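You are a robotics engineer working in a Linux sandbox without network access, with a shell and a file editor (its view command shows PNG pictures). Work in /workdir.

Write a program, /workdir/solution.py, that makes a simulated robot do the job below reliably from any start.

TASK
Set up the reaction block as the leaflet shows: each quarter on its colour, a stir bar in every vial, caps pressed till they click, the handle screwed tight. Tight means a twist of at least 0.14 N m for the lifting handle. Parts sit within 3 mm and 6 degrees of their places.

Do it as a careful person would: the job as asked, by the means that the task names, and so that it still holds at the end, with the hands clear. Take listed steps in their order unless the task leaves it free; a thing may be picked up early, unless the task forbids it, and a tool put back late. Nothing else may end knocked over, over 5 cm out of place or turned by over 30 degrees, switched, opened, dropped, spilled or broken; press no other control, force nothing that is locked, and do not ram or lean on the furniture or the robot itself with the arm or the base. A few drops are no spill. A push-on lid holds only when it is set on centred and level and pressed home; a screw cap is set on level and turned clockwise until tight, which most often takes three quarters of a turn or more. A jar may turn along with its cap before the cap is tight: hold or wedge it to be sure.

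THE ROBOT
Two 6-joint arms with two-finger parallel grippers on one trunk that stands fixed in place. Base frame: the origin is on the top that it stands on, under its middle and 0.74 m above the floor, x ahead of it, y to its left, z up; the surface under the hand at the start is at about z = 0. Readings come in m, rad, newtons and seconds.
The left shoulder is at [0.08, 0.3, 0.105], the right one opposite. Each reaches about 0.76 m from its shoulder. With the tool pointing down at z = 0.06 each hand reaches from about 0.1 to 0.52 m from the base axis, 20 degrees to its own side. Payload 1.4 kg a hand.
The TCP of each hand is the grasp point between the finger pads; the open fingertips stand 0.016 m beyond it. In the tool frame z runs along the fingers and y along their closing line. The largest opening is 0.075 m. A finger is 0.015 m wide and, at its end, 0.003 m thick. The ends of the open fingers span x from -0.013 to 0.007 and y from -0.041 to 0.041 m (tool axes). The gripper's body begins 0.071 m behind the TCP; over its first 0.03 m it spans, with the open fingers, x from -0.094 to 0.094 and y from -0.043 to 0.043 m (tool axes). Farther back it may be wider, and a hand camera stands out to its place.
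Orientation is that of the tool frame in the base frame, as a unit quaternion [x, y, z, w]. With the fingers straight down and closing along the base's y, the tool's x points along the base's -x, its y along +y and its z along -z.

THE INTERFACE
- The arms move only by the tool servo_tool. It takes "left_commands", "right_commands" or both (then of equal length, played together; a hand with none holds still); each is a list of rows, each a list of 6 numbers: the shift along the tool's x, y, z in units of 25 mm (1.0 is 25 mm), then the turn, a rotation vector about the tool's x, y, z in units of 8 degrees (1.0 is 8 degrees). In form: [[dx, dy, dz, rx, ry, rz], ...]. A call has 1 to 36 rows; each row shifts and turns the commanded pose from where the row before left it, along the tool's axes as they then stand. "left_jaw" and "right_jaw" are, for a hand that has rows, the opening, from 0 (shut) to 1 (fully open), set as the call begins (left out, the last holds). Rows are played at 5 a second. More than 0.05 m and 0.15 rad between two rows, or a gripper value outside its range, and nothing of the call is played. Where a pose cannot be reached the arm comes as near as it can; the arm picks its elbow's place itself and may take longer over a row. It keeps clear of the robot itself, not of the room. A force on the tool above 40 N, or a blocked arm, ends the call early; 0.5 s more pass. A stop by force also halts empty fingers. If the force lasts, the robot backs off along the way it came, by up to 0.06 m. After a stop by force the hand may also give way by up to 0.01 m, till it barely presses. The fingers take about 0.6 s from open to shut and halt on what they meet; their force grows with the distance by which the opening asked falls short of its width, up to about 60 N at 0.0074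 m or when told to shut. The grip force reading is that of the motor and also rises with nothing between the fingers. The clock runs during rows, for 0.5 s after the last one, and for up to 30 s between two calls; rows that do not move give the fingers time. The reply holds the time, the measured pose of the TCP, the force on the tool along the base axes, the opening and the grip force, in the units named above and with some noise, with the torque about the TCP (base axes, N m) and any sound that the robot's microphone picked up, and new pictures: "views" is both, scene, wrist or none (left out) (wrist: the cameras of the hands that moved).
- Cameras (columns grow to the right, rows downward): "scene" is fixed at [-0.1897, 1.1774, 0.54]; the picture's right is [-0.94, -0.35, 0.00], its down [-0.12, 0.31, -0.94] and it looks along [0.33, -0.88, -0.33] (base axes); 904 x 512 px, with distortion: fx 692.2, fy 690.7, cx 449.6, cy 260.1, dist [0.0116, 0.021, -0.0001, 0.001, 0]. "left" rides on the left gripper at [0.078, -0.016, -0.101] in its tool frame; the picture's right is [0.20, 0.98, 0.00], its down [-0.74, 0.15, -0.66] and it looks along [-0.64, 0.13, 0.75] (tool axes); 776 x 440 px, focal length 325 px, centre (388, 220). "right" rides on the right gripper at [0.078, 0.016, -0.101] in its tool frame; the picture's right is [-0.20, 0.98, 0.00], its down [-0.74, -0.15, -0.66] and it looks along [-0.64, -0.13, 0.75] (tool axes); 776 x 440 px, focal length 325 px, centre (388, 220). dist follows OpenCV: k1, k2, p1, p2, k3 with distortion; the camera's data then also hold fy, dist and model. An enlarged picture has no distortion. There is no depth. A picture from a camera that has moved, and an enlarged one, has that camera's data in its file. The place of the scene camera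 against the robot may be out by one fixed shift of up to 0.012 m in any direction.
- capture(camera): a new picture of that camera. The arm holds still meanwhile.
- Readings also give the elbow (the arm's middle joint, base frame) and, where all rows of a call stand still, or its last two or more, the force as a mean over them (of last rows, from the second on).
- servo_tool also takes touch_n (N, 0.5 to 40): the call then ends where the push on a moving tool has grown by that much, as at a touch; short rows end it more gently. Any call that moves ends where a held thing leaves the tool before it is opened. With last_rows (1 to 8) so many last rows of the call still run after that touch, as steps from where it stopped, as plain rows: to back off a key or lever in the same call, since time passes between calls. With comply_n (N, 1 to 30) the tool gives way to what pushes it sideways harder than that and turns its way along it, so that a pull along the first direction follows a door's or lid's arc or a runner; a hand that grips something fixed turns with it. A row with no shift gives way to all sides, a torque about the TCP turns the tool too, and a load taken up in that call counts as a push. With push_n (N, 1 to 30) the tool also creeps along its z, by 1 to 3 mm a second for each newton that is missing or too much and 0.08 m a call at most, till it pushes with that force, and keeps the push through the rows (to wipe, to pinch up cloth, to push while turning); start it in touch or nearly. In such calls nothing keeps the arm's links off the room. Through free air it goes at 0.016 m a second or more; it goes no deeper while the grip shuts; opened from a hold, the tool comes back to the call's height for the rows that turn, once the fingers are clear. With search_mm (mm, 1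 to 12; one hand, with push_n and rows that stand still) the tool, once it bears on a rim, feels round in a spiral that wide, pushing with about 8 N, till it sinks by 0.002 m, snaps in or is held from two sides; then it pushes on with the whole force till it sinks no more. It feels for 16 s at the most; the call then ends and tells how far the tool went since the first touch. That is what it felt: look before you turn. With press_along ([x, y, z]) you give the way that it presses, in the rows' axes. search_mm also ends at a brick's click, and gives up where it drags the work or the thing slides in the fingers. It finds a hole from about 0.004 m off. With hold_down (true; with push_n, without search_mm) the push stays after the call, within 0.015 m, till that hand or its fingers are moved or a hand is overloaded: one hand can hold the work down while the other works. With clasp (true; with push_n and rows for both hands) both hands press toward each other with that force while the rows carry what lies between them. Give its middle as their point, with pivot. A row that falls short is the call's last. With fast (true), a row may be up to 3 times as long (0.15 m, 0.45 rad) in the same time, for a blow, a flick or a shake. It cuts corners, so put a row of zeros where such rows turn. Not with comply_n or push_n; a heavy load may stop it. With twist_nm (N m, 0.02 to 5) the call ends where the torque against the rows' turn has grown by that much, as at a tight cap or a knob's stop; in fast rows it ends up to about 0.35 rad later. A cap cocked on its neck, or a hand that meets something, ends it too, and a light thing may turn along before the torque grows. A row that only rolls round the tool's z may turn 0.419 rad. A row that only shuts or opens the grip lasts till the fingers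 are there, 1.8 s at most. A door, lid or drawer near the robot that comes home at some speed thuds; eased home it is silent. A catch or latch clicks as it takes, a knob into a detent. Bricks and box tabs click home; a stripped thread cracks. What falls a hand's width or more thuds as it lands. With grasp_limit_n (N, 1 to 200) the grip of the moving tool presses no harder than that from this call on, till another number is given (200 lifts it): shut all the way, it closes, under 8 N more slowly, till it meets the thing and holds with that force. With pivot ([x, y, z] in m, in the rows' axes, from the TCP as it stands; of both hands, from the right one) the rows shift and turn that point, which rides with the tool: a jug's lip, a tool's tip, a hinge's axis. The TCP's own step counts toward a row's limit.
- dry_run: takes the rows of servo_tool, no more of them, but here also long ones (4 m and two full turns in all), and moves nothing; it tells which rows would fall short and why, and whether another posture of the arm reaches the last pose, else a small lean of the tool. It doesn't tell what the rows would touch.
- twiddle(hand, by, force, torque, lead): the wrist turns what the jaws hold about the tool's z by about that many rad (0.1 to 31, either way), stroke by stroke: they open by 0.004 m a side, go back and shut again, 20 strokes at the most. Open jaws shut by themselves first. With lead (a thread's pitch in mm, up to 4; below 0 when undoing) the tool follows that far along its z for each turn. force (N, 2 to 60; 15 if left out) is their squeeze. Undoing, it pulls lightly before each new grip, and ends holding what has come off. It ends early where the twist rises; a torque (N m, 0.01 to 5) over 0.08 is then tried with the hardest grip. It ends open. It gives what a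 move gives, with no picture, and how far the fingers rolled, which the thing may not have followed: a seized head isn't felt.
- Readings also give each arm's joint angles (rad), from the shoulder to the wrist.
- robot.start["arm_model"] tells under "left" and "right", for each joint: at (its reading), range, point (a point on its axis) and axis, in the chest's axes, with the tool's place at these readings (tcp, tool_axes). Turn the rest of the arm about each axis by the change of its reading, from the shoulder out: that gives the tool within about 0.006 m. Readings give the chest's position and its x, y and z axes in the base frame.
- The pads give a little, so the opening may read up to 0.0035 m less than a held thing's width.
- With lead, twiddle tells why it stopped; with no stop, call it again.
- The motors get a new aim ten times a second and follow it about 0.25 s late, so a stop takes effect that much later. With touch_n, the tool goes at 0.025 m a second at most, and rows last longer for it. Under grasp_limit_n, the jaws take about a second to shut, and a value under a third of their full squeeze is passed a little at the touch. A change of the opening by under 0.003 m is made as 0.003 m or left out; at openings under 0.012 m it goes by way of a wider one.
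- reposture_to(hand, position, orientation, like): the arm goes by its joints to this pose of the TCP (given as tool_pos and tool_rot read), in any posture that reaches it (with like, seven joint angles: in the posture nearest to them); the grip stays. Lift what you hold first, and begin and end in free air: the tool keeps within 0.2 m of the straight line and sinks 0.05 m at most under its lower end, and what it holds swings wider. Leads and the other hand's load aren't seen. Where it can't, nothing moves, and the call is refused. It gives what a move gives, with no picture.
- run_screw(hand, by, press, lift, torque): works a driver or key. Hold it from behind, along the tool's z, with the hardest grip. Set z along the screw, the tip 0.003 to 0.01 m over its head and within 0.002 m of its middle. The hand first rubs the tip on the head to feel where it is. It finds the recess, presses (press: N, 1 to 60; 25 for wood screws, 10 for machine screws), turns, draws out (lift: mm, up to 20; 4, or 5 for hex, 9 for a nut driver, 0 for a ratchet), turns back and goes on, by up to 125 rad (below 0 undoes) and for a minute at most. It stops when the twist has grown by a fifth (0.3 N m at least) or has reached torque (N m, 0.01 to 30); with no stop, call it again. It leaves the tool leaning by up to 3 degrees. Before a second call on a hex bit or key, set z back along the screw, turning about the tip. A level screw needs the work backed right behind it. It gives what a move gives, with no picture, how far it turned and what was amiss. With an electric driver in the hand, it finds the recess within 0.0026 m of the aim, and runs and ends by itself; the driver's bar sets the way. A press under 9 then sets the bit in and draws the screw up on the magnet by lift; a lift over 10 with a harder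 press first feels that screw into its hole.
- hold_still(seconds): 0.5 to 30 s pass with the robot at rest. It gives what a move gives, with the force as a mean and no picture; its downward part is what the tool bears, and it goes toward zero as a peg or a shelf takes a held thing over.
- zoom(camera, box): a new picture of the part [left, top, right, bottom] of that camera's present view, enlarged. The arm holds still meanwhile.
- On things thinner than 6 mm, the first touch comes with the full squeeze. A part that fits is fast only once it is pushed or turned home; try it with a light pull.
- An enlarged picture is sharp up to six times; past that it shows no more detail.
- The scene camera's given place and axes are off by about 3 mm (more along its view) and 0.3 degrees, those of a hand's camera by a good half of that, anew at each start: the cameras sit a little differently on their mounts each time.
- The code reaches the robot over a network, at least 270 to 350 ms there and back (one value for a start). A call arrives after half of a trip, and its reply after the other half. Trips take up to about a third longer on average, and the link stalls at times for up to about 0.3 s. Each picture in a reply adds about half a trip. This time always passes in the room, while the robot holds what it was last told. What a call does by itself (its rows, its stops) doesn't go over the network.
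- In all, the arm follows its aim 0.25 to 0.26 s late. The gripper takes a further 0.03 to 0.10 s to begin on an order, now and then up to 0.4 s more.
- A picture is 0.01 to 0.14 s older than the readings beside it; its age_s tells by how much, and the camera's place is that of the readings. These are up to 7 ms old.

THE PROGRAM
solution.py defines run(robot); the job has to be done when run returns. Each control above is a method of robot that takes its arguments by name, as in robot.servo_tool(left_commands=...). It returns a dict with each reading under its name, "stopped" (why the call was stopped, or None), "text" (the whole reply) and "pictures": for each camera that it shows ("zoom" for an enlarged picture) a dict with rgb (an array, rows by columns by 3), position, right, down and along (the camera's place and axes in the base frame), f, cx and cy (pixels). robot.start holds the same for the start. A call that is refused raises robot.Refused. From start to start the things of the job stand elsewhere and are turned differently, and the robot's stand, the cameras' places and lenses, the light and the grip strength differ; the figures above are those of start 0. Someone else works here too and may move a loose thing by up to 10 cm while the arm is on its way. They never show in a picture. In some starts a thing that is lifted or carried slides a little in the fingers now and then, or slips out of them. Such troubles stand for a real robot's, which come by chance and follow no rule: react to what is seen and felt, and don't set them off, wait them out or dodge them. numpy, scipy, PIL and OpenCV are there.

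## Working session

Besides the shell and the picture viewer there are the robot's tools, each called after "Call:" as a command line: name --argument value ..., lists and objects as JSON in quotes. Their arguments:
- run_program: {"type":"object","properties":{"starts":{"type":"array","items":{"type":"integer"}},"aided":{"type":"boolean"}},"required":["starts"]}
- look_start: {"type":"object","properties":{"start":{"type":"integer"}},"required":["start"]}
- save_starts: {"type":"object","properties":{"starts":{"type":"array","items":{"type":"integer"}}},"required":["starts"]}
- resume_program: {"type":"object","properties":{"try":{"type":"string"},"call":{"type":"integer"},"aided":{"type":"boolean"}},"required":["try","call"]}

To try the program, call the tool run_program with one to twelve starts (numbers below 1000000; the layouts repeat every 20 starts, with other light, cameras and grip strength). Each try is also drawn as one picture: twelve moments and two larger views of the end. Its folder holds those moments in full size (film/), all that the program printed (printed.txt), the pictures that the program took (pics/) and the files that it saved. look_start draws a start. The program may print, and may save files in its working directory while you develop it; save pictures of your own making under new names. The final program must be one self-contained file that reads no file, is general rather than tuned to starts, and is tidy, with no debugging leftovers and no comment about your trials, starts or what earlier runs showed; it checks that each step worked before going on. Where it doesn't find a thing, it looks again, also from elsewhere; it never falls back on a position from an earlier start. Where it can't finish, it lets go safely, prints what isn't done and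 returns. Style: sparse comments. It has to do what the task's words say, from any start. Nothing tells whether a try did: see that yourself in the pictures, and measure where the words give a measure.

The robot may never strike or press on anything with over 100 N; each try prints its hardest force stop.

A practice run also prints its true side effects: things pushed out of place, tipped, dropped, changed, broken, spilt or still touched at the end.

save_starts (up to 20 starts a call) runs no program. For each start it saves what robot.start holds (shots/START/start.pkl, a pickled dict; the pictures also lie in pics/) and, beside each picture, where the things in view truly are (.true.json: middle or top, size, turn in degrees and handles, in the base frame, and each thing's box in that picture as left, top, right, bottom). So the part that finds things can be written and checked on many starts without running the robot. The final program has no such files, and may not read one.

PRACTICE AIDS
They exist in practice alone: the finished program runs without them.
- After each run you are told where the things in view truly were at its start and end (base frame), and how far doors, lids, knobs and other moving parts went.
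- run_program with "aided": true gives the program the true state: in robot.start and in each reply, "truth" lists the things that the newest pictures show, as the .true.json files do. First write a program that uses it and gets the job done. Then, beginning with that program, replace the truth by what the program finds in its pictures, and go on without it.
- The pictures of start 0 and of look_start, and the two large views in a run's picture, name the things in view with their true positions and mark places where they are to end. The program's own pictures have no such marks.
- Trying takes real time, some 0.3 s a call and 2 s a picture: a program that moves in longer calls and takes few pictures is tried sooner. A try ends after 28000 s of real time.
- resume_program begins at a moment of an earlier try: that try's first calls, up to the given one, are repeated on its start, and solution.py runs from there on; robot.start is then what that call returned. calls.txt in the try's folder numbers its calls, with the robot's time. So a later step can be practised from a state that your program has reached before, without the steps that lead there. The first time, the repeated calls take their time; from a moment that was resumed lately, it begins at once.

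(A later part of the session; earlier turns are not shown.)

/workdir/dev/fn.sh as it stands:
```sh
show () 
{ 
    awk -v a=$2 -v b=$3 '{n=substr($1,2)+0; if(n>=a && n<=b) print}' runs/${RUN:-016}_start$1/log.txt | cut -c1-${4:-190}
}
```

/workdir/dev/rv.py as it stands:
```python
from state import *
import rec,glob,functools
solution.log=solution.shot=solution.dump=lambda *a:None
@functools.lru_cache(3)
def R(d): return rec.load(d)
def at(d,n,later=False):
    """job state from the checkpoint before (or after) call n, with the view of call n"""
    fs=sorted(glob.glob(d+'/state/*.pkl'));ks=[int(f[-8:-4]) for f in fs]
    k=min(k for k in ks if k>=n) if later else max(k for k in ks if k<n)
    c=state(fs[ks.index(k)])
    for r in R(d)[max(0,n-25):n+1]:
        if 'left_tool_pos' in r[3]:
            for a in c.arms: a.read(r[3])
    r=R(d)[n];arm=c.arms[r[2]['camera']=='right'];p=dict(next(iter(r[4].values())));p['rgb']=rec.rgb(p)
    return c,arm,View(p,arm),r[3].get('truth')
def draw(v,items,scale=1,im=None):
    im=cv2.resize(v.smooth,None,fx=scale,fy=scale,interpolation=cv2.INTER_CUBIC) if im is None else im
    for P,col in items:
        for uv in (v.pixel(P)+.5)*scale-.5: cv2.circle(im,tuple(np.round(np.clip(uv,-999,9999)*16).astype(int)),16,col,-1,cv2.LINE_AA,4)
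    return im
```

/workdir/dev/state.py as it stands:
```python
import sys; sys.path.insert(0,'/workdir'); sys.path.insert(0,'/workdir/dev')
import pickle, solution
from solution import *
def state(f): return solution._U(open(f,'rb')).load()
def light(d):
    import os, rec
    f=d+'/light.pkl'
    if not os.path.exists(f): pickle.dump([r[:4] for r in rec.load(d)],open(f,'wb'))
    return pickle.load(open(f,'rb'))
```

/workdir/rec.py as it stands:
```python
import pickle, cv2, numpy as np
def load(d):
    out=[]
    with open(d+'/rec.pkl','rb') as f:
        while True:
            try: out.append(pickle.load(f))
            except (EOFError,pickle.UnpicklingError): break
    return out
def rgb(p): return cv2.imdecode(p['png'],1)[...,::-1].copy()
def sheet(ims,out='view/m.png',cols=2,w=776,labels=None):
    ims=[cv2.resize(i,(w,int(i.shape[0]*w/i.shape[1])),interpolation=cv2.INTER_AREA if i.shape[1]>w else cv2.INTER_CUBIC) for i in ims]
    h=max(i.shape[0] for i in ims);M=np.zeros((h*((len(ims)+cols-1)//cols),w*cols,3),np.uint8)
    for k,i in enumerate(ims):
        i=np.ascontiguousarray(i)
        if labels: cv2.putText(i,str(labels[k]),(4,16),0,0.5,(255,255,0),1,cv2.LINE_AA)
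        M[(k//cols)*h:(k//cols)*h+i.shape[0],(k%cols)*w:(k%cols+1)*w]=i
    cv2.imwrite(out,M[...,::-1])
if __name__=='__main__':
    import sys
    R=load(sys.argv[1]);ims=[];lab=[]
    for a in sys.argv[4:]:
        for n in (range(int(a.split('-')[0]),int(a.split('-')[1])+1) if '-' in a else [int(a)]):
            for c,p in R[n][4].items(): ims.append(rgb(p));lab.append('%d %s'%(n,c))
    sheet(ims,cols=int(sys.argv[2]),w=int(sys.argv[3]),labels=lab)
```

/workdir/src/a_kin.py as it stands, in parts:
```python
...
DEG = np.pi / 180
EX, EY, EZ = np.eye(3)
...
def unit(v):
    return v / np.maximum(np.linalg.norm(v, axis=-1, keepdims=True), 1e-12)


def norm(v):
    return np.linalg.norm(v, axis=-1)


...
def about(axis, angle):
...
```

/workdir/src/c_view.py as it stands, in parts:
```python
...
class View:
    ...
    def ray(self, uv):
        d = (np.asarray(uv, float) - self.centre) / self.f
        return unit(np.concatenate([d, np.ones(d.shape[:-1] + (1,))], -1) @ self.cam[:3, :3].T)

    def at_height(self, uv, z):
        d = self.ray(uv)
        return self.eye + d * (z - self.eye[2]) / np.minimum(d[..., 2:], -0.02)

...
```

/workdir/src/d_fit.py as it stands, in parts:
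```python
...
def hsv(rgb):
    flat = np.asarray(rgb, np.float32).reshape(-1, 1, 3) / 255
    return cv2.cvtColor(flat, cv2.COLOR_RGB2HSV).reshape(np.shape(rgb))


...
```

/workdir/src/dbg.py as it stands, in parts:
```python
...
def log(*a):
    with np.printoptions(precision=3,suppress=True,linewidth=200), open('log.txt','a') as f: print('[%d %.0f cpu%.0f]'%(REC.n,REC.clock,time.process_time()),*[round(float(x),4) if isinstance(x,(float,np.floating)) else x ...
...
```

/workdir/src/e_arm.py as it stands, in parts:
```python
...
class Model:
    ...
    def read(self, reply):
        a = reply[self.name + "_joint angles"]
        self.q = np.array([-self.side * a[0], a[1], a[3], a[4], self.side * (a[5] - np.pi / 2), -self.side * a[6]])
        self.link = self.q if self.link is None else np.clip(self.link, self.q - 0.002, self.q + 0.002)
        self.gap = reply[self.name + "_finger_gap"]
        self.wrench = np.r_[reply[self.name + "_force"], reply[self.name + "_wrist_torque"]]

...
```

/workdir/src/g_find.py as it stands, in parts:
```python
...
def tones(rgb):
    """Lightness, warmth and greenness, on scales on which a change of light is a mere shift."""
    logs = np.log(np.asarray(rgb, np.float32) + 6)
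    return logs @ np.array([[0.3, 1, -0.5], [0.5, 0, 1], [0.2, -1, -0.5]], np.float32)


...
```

```bash
cd /workdir; source dev/fn.sh; grep -h "found Bar" runs/016_*/log.txt | sed 's/.*\[ *\([^]]*\)\].*/\1/' | awk '{printf "%.1f ", $3}'; echo; show 35 368 600 170 | grep -v -E "align|held 0|line up|floor points|inspect"; grep -h -i "bar" shots/0/pics/*scene*.true.json | head -0; python3 - <<'E'
import json,glob
for s in range(0,20,4):
    f=glob.glob(f'/workdir/shots/{s}/pics/*.true.json')
    B={}
    for g in f:
        j=json.load(open(g)); j=j if isinstance(j,list) else j.get('things',j)
        for t in j:
            if 'bar' in t['name']: B[t['name']]=(t.get('centre'),t.get('size'))
    print(s,list(B.values())[:2])
E
```

```text
19.0 19.1 16.6 18.6 14.7 13.9 14.3 14.6 18.4 18.9 19.7 19.9 16.9 16.9 17.4 16.6 15.0 16.8 17.6 17.5 15.1 16.1 15.6 16.2 15.0 15.3 13.6 15.7 17.8 19.0 15.2 16.4 16.1 17.1 18.9 16.8 17.2 19.1 14.0 13.6 14.1 14.0 15.9 16.4 16.7 16.5 
[368 853 cpu70] sink 0.0 [-0.438  0.634  0.914] [ 1.4   1.2   3.3  -0.1   0.   -0.01]
[368 853 cpu70] lowered 0.0009
[372 857 cpu70] verify [-0.452  0.216  0.396] [  1.413 -19.851] [np.float64(0.84), np.float64(0.77), np.float64(0.66), np.float64(0.43), np.float64(0.82), np.float64(0.61
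[372 857 cpu71] PLAN Bar label 7.5551 right [ 185.823 -270.556   17.833] tilt 22.5 relay [ 312.  -184.     9.5]
[379 870 cpu72] at grasp [-0.404  0.22  -1.281] [-0.404  0.22  -1.281] [ 0.   -1.4   1.4  -0.04  0.03  0.07]
[380 872 cpu72] gap 0.0173 0.018
[383 877 cpu72] in hand 0 0 TR [nan nan nan] tilt -1/0
[386 882 cpu72] put down 0.003 [1.176 0.722 4.638] [-0.9  -0.4   2.3   0.16 -0.01  0.02]
[389 886 cpu72] PLAN Bar label 2.4075 left [ 312.  -184.     9.5] tilt 22.5  [241.531  55.733 148.119]
[394 899 cpu72] TROUBLE a part had shifted
[394 899 cpu72] PLAN Bar label 6.7043 right [ 316.858 -181.946    5.334] tilt 7.5 relay [360.    0.    3.5]
[399 913 cpu73] TROUBLE a part had shifted
[399 913 cpu73] PLAN Bar label 6.9475 right [ 315.64  -180.471    7.687] tilt 0.0 relay [360.    0.    3.5]
[404 920 cpu73] at grasp [0.529 0.821 1.177] [0.529 0.821 1.177] [-0.3   1.    2.1  -0.02  0.08  0.03]
[405 922 cpu73] gap 0.0173 0.018
[408 927 cpu73] in hand 0 0 TR [nan nan nan] tilt -1/0
[411 932 cpu73] put down 0.003 [-0.366 -0.488 -0.813] [-2.2  -1.4  -0.2   0.01  0.03 -0.03]
[412 933 cpu73] put down 0.006 [-0.033 -0.181  1.62 ] [-1.   -0.2   3.1  -0.02  0.08 -0.04]
[413 934 cpu73] put down 0.009 [-0.1   -0.181  4.62 ] [ 0.7   1.5   4.4   0.02  0.05 -0.05]
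[416 938 cpu74] PLAN Bar label 4.0956 left [360.    0.    3.5] tilt 7.5 relay [260.  484.    3.5]
[423 955 cpu74] at grasp [-0.636  0.118 -0.245] [-0.636  0.118 -0.245] [0.8  0.7  1.8  0.02 0.07 0.04]
[424 957 cpu74] gap 0.0173 0.018
[427 965 cpu74] in hand 0 0 TR [nan nan nan] tilt -1/0
[430 970 cpu74] put down 0.003 [-0.262  0.072  1.825] [-0.3   0.8   4.9  -0.07  0.09 -0.02]
[431 971 cpu74] put down 0.006 [ 0.718 -0.271  4.81 ] [-1.6   0.    5.   -0.09  0.02  0.  ]
[434 975 cpu74] PLAN Bar label 1.5383 left [260.  484.    3.5] tilt 15.0  [241.531  55.733 148.119]
[438 981 cpu74] at grasp [0.997 0.327 0.991] [0.997 0.327 0.991] [ 1.7  -0.6   3.3  -0.02  0.07  0.01]
[439 983 cpu74] gap 0.0171 0.018
[449 999 cpu75] bar over [-0.168 -0.912 -0.018]
[453 1005 cpu76] bar 0.5005 None
[453 1005 cpu77] PLAN Bar label 7.3851 right [ 188.143 -341.385   19.044] tilt 30.0 relay [ 312.  -184.     9.5]
[460 1020 cpu77] at grasp [-0.572  0.697  1.401] [-0.572  0.697  1.401] [ 1.5   0.6   1.8   0.01  0.04 -0.08]
[461 1022 cpu77] gap 0.0171 0.018
[464 1027 cpu77] in hand 0 0 TR [nan nan nan] tilt -1/1
[467 1032 cpu77] put down 0.003 [0.43  0.073 0.795] [-0.1  -0.8   1.4  -0.06  0.08 -0.02]
[468 1034 cpu77] put down 0.006 [0.814 0.081 3.638] [ 1.3  -0.8   5.   -0.1   0.06  0.01]
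[471 1038 cpu77] PLAN Bar label 2.5079 right [ 312.  -184.     9.5] tilt 15.0  [190.499  49.156 148.53 ]
[475 1044 cpu77] at grasp [ 0.718 -0.375  0.636] [ 0.718 -0.375  0.636] [ 0.5  -0.6   1.9  -0.03  0.03  0.07]
[476 1046 cpu77] gap 0.0173 0.018
[486 1068 cpu80] bar over [0.414 0.084 1.523]
[491 1084 cpu82] bar 0.4689 None
[492 1087 cpu83] STOPPED stopped in row 4 (right hand): the held thing left the tool; the commanded pose is now the measured one
[524 1152 cpu85] PLAN Bar label 1.1214 right [ 186.184 -200.671   12.379] tilt 30.0  [196.077  -3.64  148.562]
[531 1168 cpu85] at grasp [ 1.774 -1.651 -1.355] [-0.444 -0.564 -0.638] [ 0.8   1.1  -2.4   0.01 -0.01  0.  ]
[532 1170 cpu85] gap 0.0173 0.018
[545 1188 cpu86] bar over [-0.094 -0.006  0.458]
[549 1195 cpu87] bar 0.5702 None
[583 1263 cpu89] PLAN Bar label 0.9492 right [ 185.336 -130.099   15.311] tilt 22.5  [248.287   3.247 148.141]
[588 1275 cpu90] at grasp [-0.028 -0.825 -0.336] [-0.028 -0.825 -0.336] [ 1.5  -0.9   1.3  -0.07 -0.03  0.09]
[589 1276 cpu90] gap 0.0173 0.018
0 []
4 []
8 [([0.285, -0.245, 0.018], [0.018, 0.007, 0.007])]
12 []
16 [([0.285, -0.175, 0.018], [0.018, 0.007, 0.007])]
```

```bash
cd /workdir; python3 - <<'E'
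import cv2,numpy as np,rec
fs=['runs/016_start20/shot/0449_inspect.jpg','runs/016_start20/shot/0451_inspect.jpg','runs/016_start20/shot/0498_inspect.jpg','runs/016_start38/shot/0463_inspect.jpg','runs/016_start38/shot/0514_inspect.jpg','runs/016_start39/shot/0397_inspect.jpg']
rec.sheet([cv2.imread(f)[...,::-1] for f in fs],cols=2,w=700,labels=[f[-28:] for f in fs])
E
```

```text
(no output)
```

View /workdir/view/m.png

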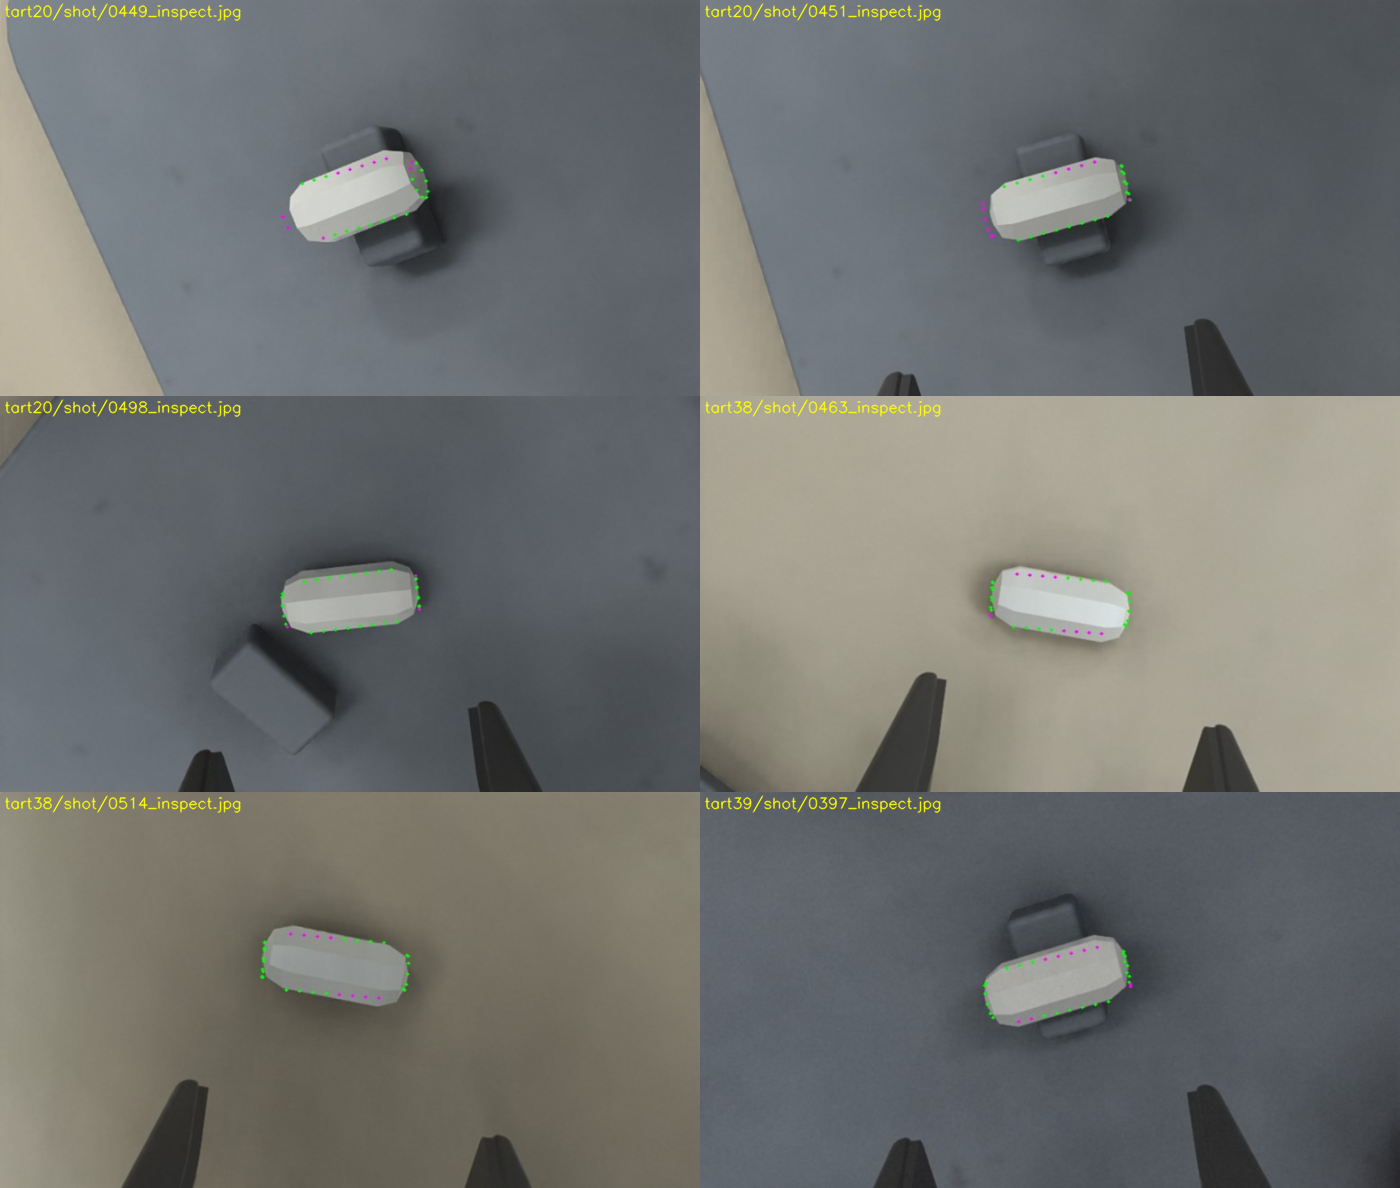

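```bash
cd /workdir/dev; cat > bar1.py <<'E'
from rv import *
import re
out=[];ims=[]
for s in (20,21,25,33,34,36,39):
    d=f'../runs/016_start{s}'
    ns=[int(m) for m in re.findall(r'\[(\d+) [^\n]*inspect Bar',open(d+'/log.txt').read())][:6]
    for n in ns[1::2]:
        c,arm,v,_=at(d,n)
        g=tones(v.smooth)[...,0]
        bg=np.median(g);m=np.uint8((g>bg+0.22)&(hsv(v.smooth)[...,1]<.2)&v.free)
        k,lab,st,cen=cv2.connectedComponentsWithStats(m)
        i=min(range(1,k),key=lambda i:norm(cen[i]-v.centre*0-v.size/2)+1e4*(st[i,4]<1500))
        C=cv2.findContours(np.uint8(lab==i),cv2.RETR_EXTERNAL,cv2.CHAIN_APPROX_NONE)[0][0][:,0]
        mid=v.at_height(cen[i],0.018);w=unit(v.eye-mid)
        dist=norm(v.eye-mid)
        a=unit(np.cross(w,EZ+1e-3*EX));b=np.cross(w,a)
        r=v.ray(C);P=v.eye+r*(dist/(r@-w))[:,None]-mid
        Q=np.float32(np.c_[P@a,P@b]*1e3)
        (x,y),(W,H),ang=cv2.minAreaRect(Q)
        if W<H: W,H,ang=H,W,ang+90
        ax=a*np.cos(ang*DEG)+b*np.sin(ang*DEG); ax3=unit(ax-w*ax[2]/w[2])
        U=(Q-[x,y])@about(2,ang*DEG)[:2,:2]
        prof=[np.ptp(U[abs(abs(U[:,0])-t)<.15,1]) if (abs(abs(U[:,0])-t)<.15).any() else 0 for t in (0,3,5,6,7,8,8.5)]
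        print(s,n,'L %.1f W %.1f'%(W,H),'oblique %.0f'%np.degrees(np.arcsin(abs(ax3@w))),np.round(prof,1))
E
python3 bar1.py; cd ..; grep -h "PLAN Bar" runs/01[3-6]*/log.txt | sed 's/.*tilt \([0-9.]*\).*/\1/' | sort -n | uniq -c
```

```text
20 374 L 17.1 W 7.7 oblique 3 [7.7 7.7 7.7 7.7 7.1 6.1 5.5]
20 399 L 18.4 W 7.8 oblique 6 [7.6 7.6 7.8 7.7 7.  6.1 5.5]
20 424 L 18.4 W 7.6 oblique 6 [7.5 7.6 7.6 7.6 7.  6.1 5.6]
21 394 L 17.6 W 7.4 oblique 7 [7.3 7.3 7.4 7.3 6.5 5.6 3.8]
21 418 L 17.9 W 7.5 oblique 5 [7.3 7.4 7.5 7.4 6.6 5.8 4.3]
21 459 L 18.0 W 7.5 oblique 0 [7.4 7.5 7.5 7.5 6.6 5.8 4.7]
25 408 L 18.1 W 7.6 oblique 7 [7.4 7.5 7.6 7.5 6.7 5.9 5.2]
25 434 L 18.2 W 7.2 oblique 2 [7.1 7.1 7.1 7.1 6.4 5.6 5.3]
25 464 L 18.0 W 7.7 oblique 6 [7.5 7.6 7.5 7.5 6.7 5.9 4.5]
33 339 L 17.7 W 7.5 oblique 7 [7.3 7.4 7.4 7.2 6.5 5.6 3.6]
33 365 L 17.6 W 7.2 oblique 5 [7.1 7.2 7.2 7.1 6.3 5.6 3.6]
33 386 L 17.4 W 6.9 oblique 7 [6.7 6.8 6.8 6.7 5.9 5.4 2.7]
34 349 L 17.8 W 7.5 oblique 6 [7.4 7.5 7.4 7.4 6.6 5.7 4. ]
34 372 L 17.7 W 7.4 oblique 6 [7.2 7.3 7.3 7.2 6.4 5.6 3.8]
34 395 L 17.8 W 7.6 oblique 4 [7.4 7.5 7.4 7.4 6.7 5.8 4.3]
36 384 L 17.7 W 7.4 oblique 7 [7.3 7.4 7.4 7.3 6.5 5.6 3.9]
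36 404 L 18.0 W 7.3 oblique 5 [7.3 7.3 7.3 7.2 6.5 5.6 4.5]
36 429 L 17.8 W 7.0 oblique 5 [6.8 6.9 6.9 6.9 6.2 5.4 4.4]
39 374 L 18.7 W 7.9 oblique 4 [7.7 7.8 7.8 7.8 7.3 6.3 5.9]
39 397 L 18.5 W 8.1 oblique 7 [8.  8.  8.  8.1 7.4 6.5 5.7]
39 425 L 18.2 W 8.1 oblique 1 [8.  8.  8.  8.1 7.2 6.3 5.5]
     17 0.0
     12 7.5
     16 15.0
     40 22.5
     67 30.0
     20 37.5
     17 45.0
```

```bash
cd /workdir; source dev/fn.sh; show 23 270 400 190 | grep -v -E "align|line up|floor points" | head -70
```

```text
[271 658 cpu45] sink 0.021 [ 1.025 -1.018 23.434] [3.2  0.6  1.7  0.05 0.03 0.02]
[272 660 cpu45] sink 0.0 [ 1.46  -0.374 -0.17 ] [ 0.8  -0.4   3.1   0.1   0.09  0.02]
[272 660 cpu45] lowered -0.0002
[276 665 cpu45] verify [-0.079 -0.682 -0.098] [ 0.093 29.625] [np.float64(0.81), np.float64(0.72), np.float64(0.31), np.float64(0.43), np.float64(0.36), np.float64(0.53)] 107 None
[276 665 cpu49] PLAN Vial label 1.663 right [ 282.283 -322.892   38.399] tilt 30.0  [263.613  95.585  78.608]
[279 676 cpu49] inspect Vial 0.7437 [-3.196  2.738 -0.161 -1.363 10.774  0.018] TR [nan nan nan] tilt -1/1
[281 679 cpu49] inspect Vial 0.7219 [ 0.775 -1.216  0.378 -2.957 -2.557 -0.016] TR [nan nan nan] tilt -1/1
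[283 683 cpu49] at grasp [-0.137  0.374  0.841] [-0.137  0.374  0.841] [ 0.1  -1.7   0.   -0.04  0.03  0.04]
[284 685 cpu49] gap 0.0266 0.0272
[288 700 cpu51] held 0.8354 63 [-0.207  0.343 -1.842 -1.188  4.46  -0.888] TR [nan nan nan] tilt -1/7
[291 704 cpu52] held 0.9138 65 [-0.087 -0.123  0.108  1.445  1.752  0.933] TR [nan nan nan] tilt -1/1
[293 706 cpu52] held 0.862 64 [ 0.167  0.02  -0.212  0.183  0.076  0.087] TR [nan nan nan] tilt -1/1
[295 710 cpu52] sink 0.021 [-0.866  0.825 21.941] [ 1.9   5.    1.5  -0.09  0.04  0.04]
[296 712 cpu52] sink 0.0 [-0.512 -0.023 -0.081] [-0.7   1.3   1.6  -0.06  0.    0.02]
[296 712 cpu52] lowered -0.0001
[300 716 cpu52] verify [-0.179  0.938 -0.21 ] [ 1.732 49.935] [np.float64(0.94)] 110 None
[300 716 cpu59] PLAN Vial label 4.241 right [ 427.216 -368.76    13.361] tilt 60.0  [263.311  43.039  78.614]
[303 734 cpu60] inspect Vial 0.6978 [  0.884  -2.277   4.247 -15.46    0.388 -20.679] TR [nan nan nan] tilt -1/90
[305 737 cpu60] inspect Vial 0.6364 [ 0.244 -1.249 -2.241 39.743  1.372  0.435] TR [nan nan nan] tilt -1/92
[311 746 cpu60] at grasp [ 1.168 -1.341  4.777] [0.521 0.183 3.627] [ 4.9  -4.8   5.6  -0.36  0.09  0.13]
[312 748 cpu60] gap 0.027 0.0272
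[317 759 cpu60] held 0.7213 87 [ -0.074   0.945  -0.278  -2.032 -12.281   3.552] TR [nan nan nan] tilt -1/1
[319 761 cpu60] held 0.7202 85 [ 0.15  -0.052 -0.309 -0.675  0.184  0.969] TR [nan nan nan] tilt -1/0
[321 765 cpu60] sink 0.021 [ 3.156  6.041 28.57 ] [ 0.6   1.    4.8  -0.09  0.05  0.01]
[323 769 cpu60] sink 0.021 [-0.242  0.66  26.547] [-2.4  -1.    6.5  -0.14  0.19 -0.06]
[326 775 cpu60] sink 0.0 [ 0.114 -0.412 -0.514] [-1.7   0.1   5.2  -0.23  0.09 -0.06]
[326 775 cpu60] lowered -0.0005
[330 779 cpu61] verify [-0.133 -0.06   0.242] [   0.088 -169.988] [np.float64(0.83), np.float64(0.56), np.float64(0.59), np.float64(0.77), np.float64(0.49), np.float64(0.55)] 86 None
[330 779 cpu67] PLAN Vial label 7.8277 right [143.065 -72.615  16.717] tilt 90.0 relay [112.      6.85   13.813]
[332 790 cpu68] inspect Vial 0.7024 [  1.254   3.207   2.328   1.458 -12.458  -1.708] TR [nan nan nan] tilt -1/90
[334 794 cpu68] at grasp [-1.233  0.37  -1.414] [-1.233  0.37  -1.414] [ 0.9  -0.3   1.6  -0.03  0.05  0.05]
[335 796 cpu68] gap 0.0262 0.0272
[338 802 cpu68] SLID? [np.float64(0.59), np.float64(0.6), np.float64(0.56), np.float64(0.38), np.float64(0.4), np.float64(0.38), np.float64(0.24), np.float64(0.24), np.float64(0.28), np.floa
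[338 802 cpu68] in hand 0.5971 67 TR [nan nan nan] tilt -1/90
[341 807 cpu68] put down 0.003 [-0.071  1.214  8.464] [-1.3   0.2   5.9  -0.05 -0.05 -0.03]
[344 811 cpu74] PLAN Vial label 3.2842 right [112.    -24.     13.813] tilt 52.5  [316.644  43.367  78.37 ]
[346 820 cpu74] inspect Vial 0.7416 [ 0.208  0.543  3.016 -7.316  0.139 -4.522] TR [nan nan nan] tilt -1/90
[349 825 cpu74] at grasp [ 0.742 -0.394 -0.424] [ 0.742 -0.394 -0.424] [ 1.4  -0.3   1.8  -0.03  0.    0.03]
[350 827 cpu74] gap 0.0255 0.0272
[351 830 cpu74] STOPPED stopped in row 6 (right hand): the held thing left the tool; the commanded pose is now the measured one
[351 830 cpu74] LOST Vial [113.173 -23.819  52.565]
[356 838 cpu74] seek 0 None None
[358 841 cpu74] seek 1 None None
[360 847 cpu74] seek 2 None None
```

```bash
cd /workdir; python3 rec.py runs/016_start23 3 600 346 356 358 360 353 354 355; ls runs/016_start23/film
```

```text
00_0s.png
01_30s.png
02_72s.png
03_105s.png
04_172s.png
05_215s.png
06_306s.png
07_378s.png
08_546s.png
09_697s.png
10_914s.png
11_990s.png
```

View /workdir/view/m.png

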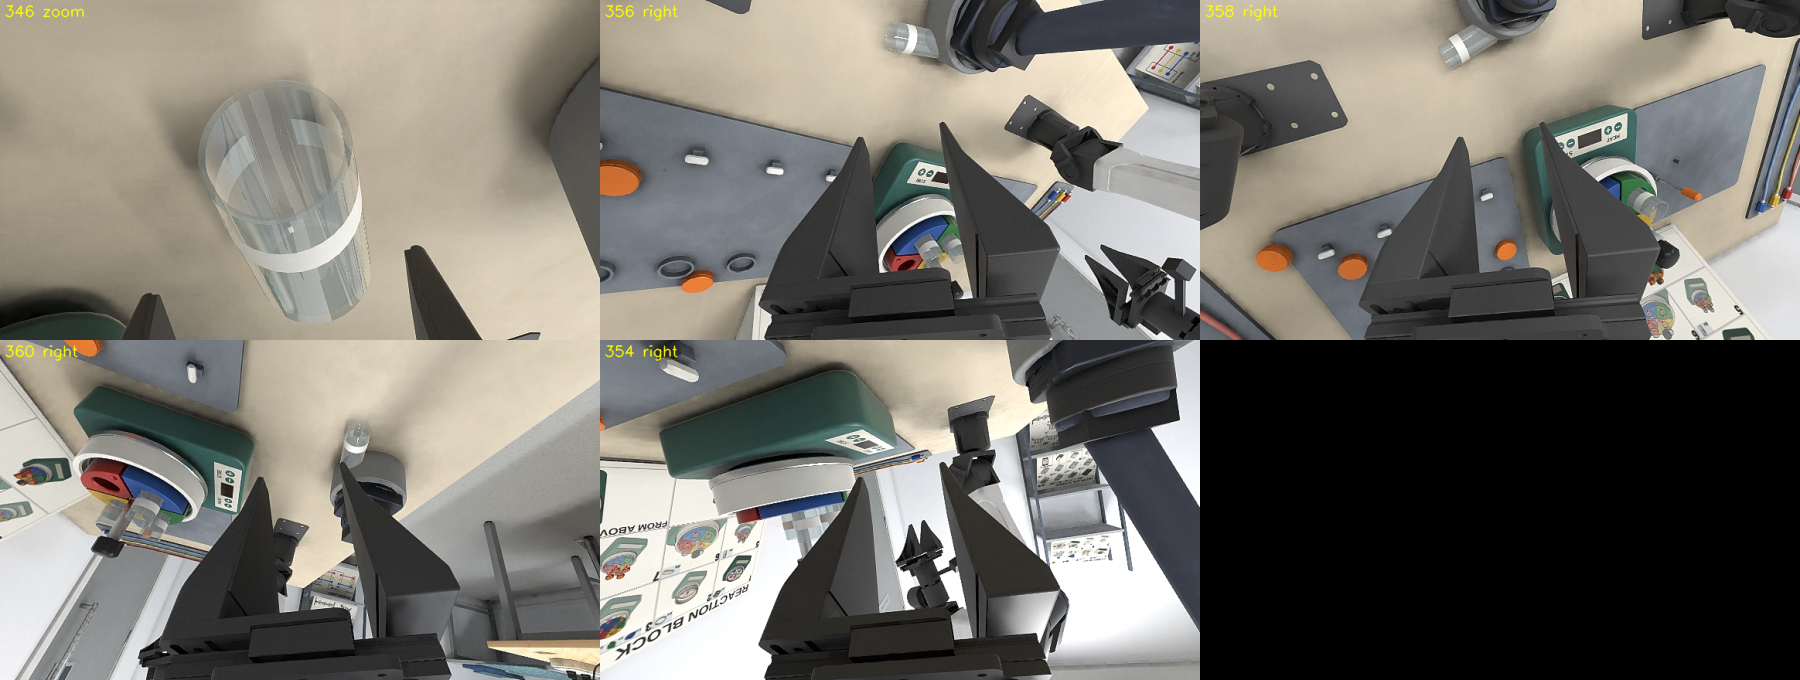

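```bash
cd /workdir; source dev/fn.sh; show 32 560 600 200 | grep -v -E "align|held 0|line up|floor points"; echo; show 37 205 290 190 | grep -v -E "align"
```

```text
[574 1258 cpu86] bar over [-0.512 -0.389 -1.677]
[578 1268 cpu87] bar 0.424 None
[578 1268 cpu87] PLAN Bar label 0.9662 right [ 288.049 -296.456   15.01 ] tilt 30.0  [333.817  41.338 146.542]
[580 1272 cpu87] inspect Bar 0.5906 [ 0.483 -1.851 -2.424  5.922  0.154 -8.017] TR [nan nan nan] tilt -1/0
[581 1274 cpu87] STOPPED out of reach: row 3 (row 3: the arm would meet the robot's body; short by 0.003 m and 0.017 rad)
[582 1274 cpu87] inspect Bar 0.6135 [ -0.57    0.971   2.733 -12.662   0.599 -37.245] TR [nan nan nan] tilt -1/1
[583 1276 cpu87] STOPPED out of reach: row 1 (row 1: the arm would meet the robot's body; short by 0.013 m and 0.017 rad)
[584 1277 cpu87] STOPPED out of reach: row 1 (row 1: the arm would meet the robot's body; short by 0.012 m and 0.017 rad)
[585 1278 cpu87] STOPPED out of reach: row 1 (row 1: the arm would meet the robot's body; short by 0.013 m and 0.017 rad)
[586 1279 cpu87] STOPPED out of reach: row 1 (row 1: the arm would meet the robot's body; short by 0.007 m and 0.017 rad)
[587 1280 cpu87] STOPPED out of reach: row 1 (row 1: the arm would meet the robot's body; short by 0.01 m and 0.017 rad)
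[587 1280 cpu87] at grasp [-13.82    5.552  38.899] [-13.82    5.552  38.899] [ 1.8   1.    1.6   0.04  0.05 -0.02]
[589 1282 cpu87] STOPPED out of reach: row 1 (row 1: the arm would meet the robot's body; short by 0.005 m and 0.035 rad)
[589 1282 cpu87] TROUBLE the grip failed
[589 1282 cpu88] PLAN Bar label 1.8799 right [ 287.962 -297.336   15.319] tilt 30.0  [333.817  41.338 146.542]
[590 1283 cpu88] STOPPED out of reach: row 1 (row 1: the arm would meet the robot's body; short by 0.006 m and 0.035 rad)
[591 1283 cpu88] inspect Bar 0.6525 [ -0.112   0.036   1.076   9.571  -0.656 -83.285] TR [nan nan nan] tilt -1/0
[595 1290 cpu88] at grasp [-0.425 -1.604 -1.663] [ 0.088 -1.471 -0.157] [-0.6   1.5  -2.1  -0.01 -0.04 -0.04]
[596 1292 cpu88] gap 0.0172 0.018

[205 417 cpu36] sink 0.004 [-1.221  1.688 10.65 ] [ 2.1  -3.7   6.    0.06  0.02  0.05]
[207 420 cpu36] sink 0.004 [-1.353  0.525 10.991] [ 2.6  -3.2   5.4   0.02  0.11 -0.04]
[209 425 cpu36] lowered 0.011
[212 428 cpu36] SLID? [np.float64(0.56), np.float64(0.39), np.float64(0.56), np.float64(0.51), np.float64(0.48), np.float64(0.53), np.float64(0.49), np.float64(0.52), np.float64(0.46), np.fl
[212 428 cpu36] held 0.5901 76 [ 0.065 -0.133 -0.136  2.275  1.72  -0.875] TR [nan nan nan] tilt -1/0
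[212 428 cpu36] line up 0 [ 0.027 -0.143  0.565] [0.139 0.012 0.182]
[213 428 cpu37] SLID? [np.float64(0.54), np.float64(0.41), np.float64(0.39), np.float64(0.54), np.float64(0.47), np.float64(0.51), np.float64(0.5), np.float64(0.51), np.float64(0.47), np.flo
[213 428 cpu37] held 0.5786 74 [-0.03   0.047  0.197 -1.141 -0.048  0.434] TR [nan nan nan] tilt -1/0
[213 428 cpu37] line up 1 [ 0.184 -0.143  2.398] [0.099 0.058 0.195]
[217 436 cpu37] sink 0.004 [-0.743  0.988 11.005] [ 3.3  -3.1   5.8   0.09  0.06  0.  ]
[219 440 cpu37] sink 0.004 [-0.964  0.331 11.173] [ 2.9  -4.1   5.2   0.11  0.02 -0.02]
[221 444 cpu37] lowered 0.0108
[222 446 cpu37] TROUBLE a part caught on its seat
[224 448 cpu37] in hand 0.8597 62 TR [nan nan nan] tilt -1/12
[228 454 cpu38] SLID? [np.float64(0.55), np.float64(0.4), np.float64(0.56), np.float64(0.51), np.float64(0.45), np.float64(0.53), np.float64(0.47), np.float64(0.53), np.float64(0.48), np.flo
[228 454 cpu38] held 0.5194 75 [ 0.413 -0.166 -0.02   4.212  9.272 -1.719] TR [nan nan nan] tilt -1/1
[228 454 cpu38] line up 0 [ 0.934 -0.995 -0.296] [ 0.29  -0.385 -0.045]
[231 458 cpu38] SLID? [np.float64(0.49), np.float64(0.46), np.float64(0.52), np.float64(0.5), np.float64(0.36), np.float64(0.46), np.float64(0.37), np.float64(0.43), np.float64(0.27), np.flo
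[231 458 cpu38] held 0.5086 64 [-0.308  0.426  0.375 -8.162 -2.756  3.232] TR [nan nan nan] tilt -1/1
[231 458 cpu38] line up 1 [-0.218  2.727 -3.73 ] [-0.991 -0.147  0.137]
[234 461 cpu39] SLID? [np.float64(0.54), np.float64(0.45), np.float64(0.54), np.float64(0.51), np.float64(0.49), np.float64(0.51), np.float64(0.51), np.float64(0.44), np.float64(0.41), np.fl
[234 461 cpu39] held 0.5532 65 [ 0.19  -0.3   -0.336  5.459 -0.043 -2.183] TR [nan nan nan] tilt -1/1
[234 461 cpu39] line up 2 [-0.41  -0.591  2.849] [0.487 0.125 0.264]
[236 464 cpu39] SLID? [np.float64(0.54), np.float64(0.4), np.float64(0.57), np.float64(0.5), np.float64(0.4), np.float64(0.55), np.float64(0.46), np.float64(0.48), np.float64(0.32), np.float
[236 464 cpu39] held 0.5251 73 [-0.159  0.042  0.151 -0.837 -1.91   0.368] TR [nan nan nan] tilt -1/0
[236 464 cpu39] line up 3 [-0.703  0.834  0.64 ] [ 0.116  0.084 -0.022]
[238 468 cpu39] sink 0.004 [-1.605  1.206 10.525] [ 3.7  -2.5   5.4   0.09  0.11  0.03]
[240 472 cpu39] sink 0.004 [-1.866  1.337 10.975] [ 2.3  -3.9   5.9   0.06  0.05  0.04]
[242 477 cpu39] lowered 0.0101
[243 479 cpu39] TROUBLE a part caught on its seat
[245 481 cpu40] in hand 0.8423 64 TR [nan nan nan] tilt -1/11
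[249 486 cpu40] SLID? [np.float64(0.55), np.float64(0.57), np.float64(0.52), np.float64(0.56), np.float64(0.5), np.float64(0.5), np.float64(0.54), np.float64(0.53), np.float64(0.39), np.floa
[249 486 cpu40] held 0.5563 75 [ 0.317  0.002 -0.133 -1.673  8.815  0.548] TR [nan nan nan] tilt -1/1
[249 486 cpu40] line up 0 [-0.444 -1.785  0.78 ] [-0.144 -0.55   0.071]
[252 490 cpu41] SLID? [np.float64(0.51), np.float64(0.37), np.float64(0.54), np.float64(0.52), np.float64(0.47), np.float64(0.46), np.float64(0.48), np.float64(0.4), np.float64(0.34), np.flo
[252 490 cpu41] held 0.5343 75 [-0.193  0.24   0.325 -2.745 -3.382  1.118] TR [nan nan nan] tilt -1/0
[252 490 cpu41] line up 1 [-0.488  1.182 -0.376] [-0.221  0.151  0.002]
[258 500 cpu41] sink 0.004 [-0.542  1.014 10.292] [ 2.3  -3.2   4.1   0.08  0.04  0.03]
[260 504 cpu41] sink 0.004 [-1.253  1.945 10.414] [ 2.1  -2.8   3.7   0.    0.09 -0.03]
[262 508 cpu41] lowered 0.0102
[263 510 cpu41] TROUBLE a part caught on its seat
[265 513 cpu41] in hand 0.8691 64 TR [nan nan nan] tilt -1/12
[267 516 cpu42] SLID? [np.float64(0.54), np.float64(0.35), np.float64(0.57), np.float64(0.5), np.float64(0.45), np.float64(0.51), np.float64(0.49), np.float64(0.4), np.float64(0.3), np.float
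[267 516 cpu42] held 0.5625 77 [ 0.437 -0.248 -0.305  4.542  9.582 -1.817] TR [nan nan nan] tilt -1/1
[267 516 cpu42] line up 0 [-1.941  0.5    0.066] [ 0.009 -0.475  0.385]
[270 519 cpu42] SLID? [np.float64(0.56), np.float64(0.43), np.float64(0.56), np.float64(0.49), np.float64(0.51), np.float64(0.46), np.float64(0.52), np.float64(0.5), np.float64(0.35), np.flo
[270 519 cpu42] held 0.5632 64 [-0.169  0.398  0.23  -8.727 -4.334  3.476] TR [nan nan nan] tilt -1/0
[270 519 cpu42] line up 1 [-0.037  0.224  0.324] [-0.438  0.198 -0.307]
[271 519 cpu43] SLID? [np.float64(0.54), np.float64(0.41), np.float64(0.54), np.float64(0.44), np.float64(0.52), np.float64(0.48), np.float64(0.53), np.float64(0.52), np.float64(0.32), np.fl
[271 519 cpu43] held 0.58 65 [ 0.061 -0.361 -0.426  6.602 -3.34  -2.639] TR [nan nan nan] tilt -1/0
[271 519 cpu43] line up 2 [-0.288 -0.029  0.656] [ 0.043  0.267 -0.31 ]
[272 523 cpu43] sink 0.004 [-1.677  0.429 10.538] [ 2.1  -3.9   4.7   0.09  0.05  0.08]
[274 527 cpu43] sink 0.004 [-1.875  1.052 10.782] [ 2.2  -4.5   4.9  -0.01  0.1   0.  ]
[276 532 cpu43] lowered 0.0046
[276 532 cpu43] strokes [ 25. -95.] [302.735   0.947 111.205]
[277 540 cpu43] stroke 0.2622 94.3881 [ 0.301 -0.129  1.89 ] [-4.6   2.2  -3.5  -0.03 -0.13  0.04] 0.0268
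[281 557 cpu43] stroke 0.5949 119.77 [ 0.436 -0.587  3.658] [-2.3   0.3   0.7   0.   -0.06  0.04] 0.0268
[285 572 cpu43] stroke 0.9278 119.843 [-0.195 -2.367  3.838] [-2.6   0.8  -0.5   0.05  0.    0.11] 0.027
[289 592 cpu43] stroke 1.2597 119.506 [ 0.819 -1.267  4.335] [-1.4  -0.3   0.9   0.1  -0.11  0.09] 0.0268
```

```bash
cd /workdir; source dev/fn.sh; show 37 183 205 150| grep -v SLID; python3 - <<'E'
import cv2,numpy as np,rec,glob
fs=[f for f in sorted(glob.glob('runs/016_start37/shot/*')) if 190<int(f.split('/')[-1][:4])<232][-7:]
fs=[fs[0],fs[2],fs[4],fs[-1]]
rec.sheet([cv2.imread(f)[...,::-1] for f in fs],cols=2,w=776,labels=[f[-28:] for f in fs])
E
```

```text
[184 384 cpu34] sink 0.002 [-1.436  0.025  2.345] [ 2.8  -2.3  -0.2   0.    0.04  0.03]
[184 384 cpu34] lowered 0.0023
[188 388 cpu34] align 0.8644 233 cam [ 0.521 -0.044  0.447 -2.862 -2.704  1.921]
[188 388 cpu34] verify [ 0.114  0.487 -0.087] [0.676 0.128] [np.float64(1.0)] 67 None
[188 388 cpu34] PLAN Handle black 0.5533 left [309.916 242.919  39.519] tilt 22.5  [302.592   1.898 106.566]
[190 392 cpu34] inspect Handle 0.7096 [-1.472  1.117  2.216  0.834 24.797  0.062] TR [nan nan nan] tilt -1/1
[193 397 cpu34] at grasp [ 0.014 -0.534 -0.474] [ 0.014 -0.534 -0.474] [ 1.6  -0.3   2.4   0.    0.07  0.01]
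[194 399 cpu34] gap 0.027 0.028
[197 405 cpu35] align 0.9322 238 cam [ 0.105 -0.478  0.052 -1.25  -3.356  0.473]
[197 405 cpu35] held 0.5701 76 [ -1.337   0.124  -1.625   1.107 -25.446  -0.249] TR [nan nan nan] tilt -1/2
[197 405 cpu35] line up 0 [1.311 0.226 2.706] [ 0.668  1.702 -0.318]
[199 407 cpu35] align 0.9505 240 cam [-0.054 -0.562  0.116 -1.558 -0.766  0.496]
[199 407 cpu36] held 0.5386 65 [ 0.03  -0.065 -0.001  1.329 -0.421 -0.664] TR [nan nan nan] tilt -1/0
[199 407 cpu36] line up 1 [-0.015  0.063  1.41 ] [0.001 0.233 0.479]
[205 417 cpu36] sink 0.004 [-1.221  1.688 10.65 ] [ 2.1  -3.7   6.    0.06  0.02  0.05]
```

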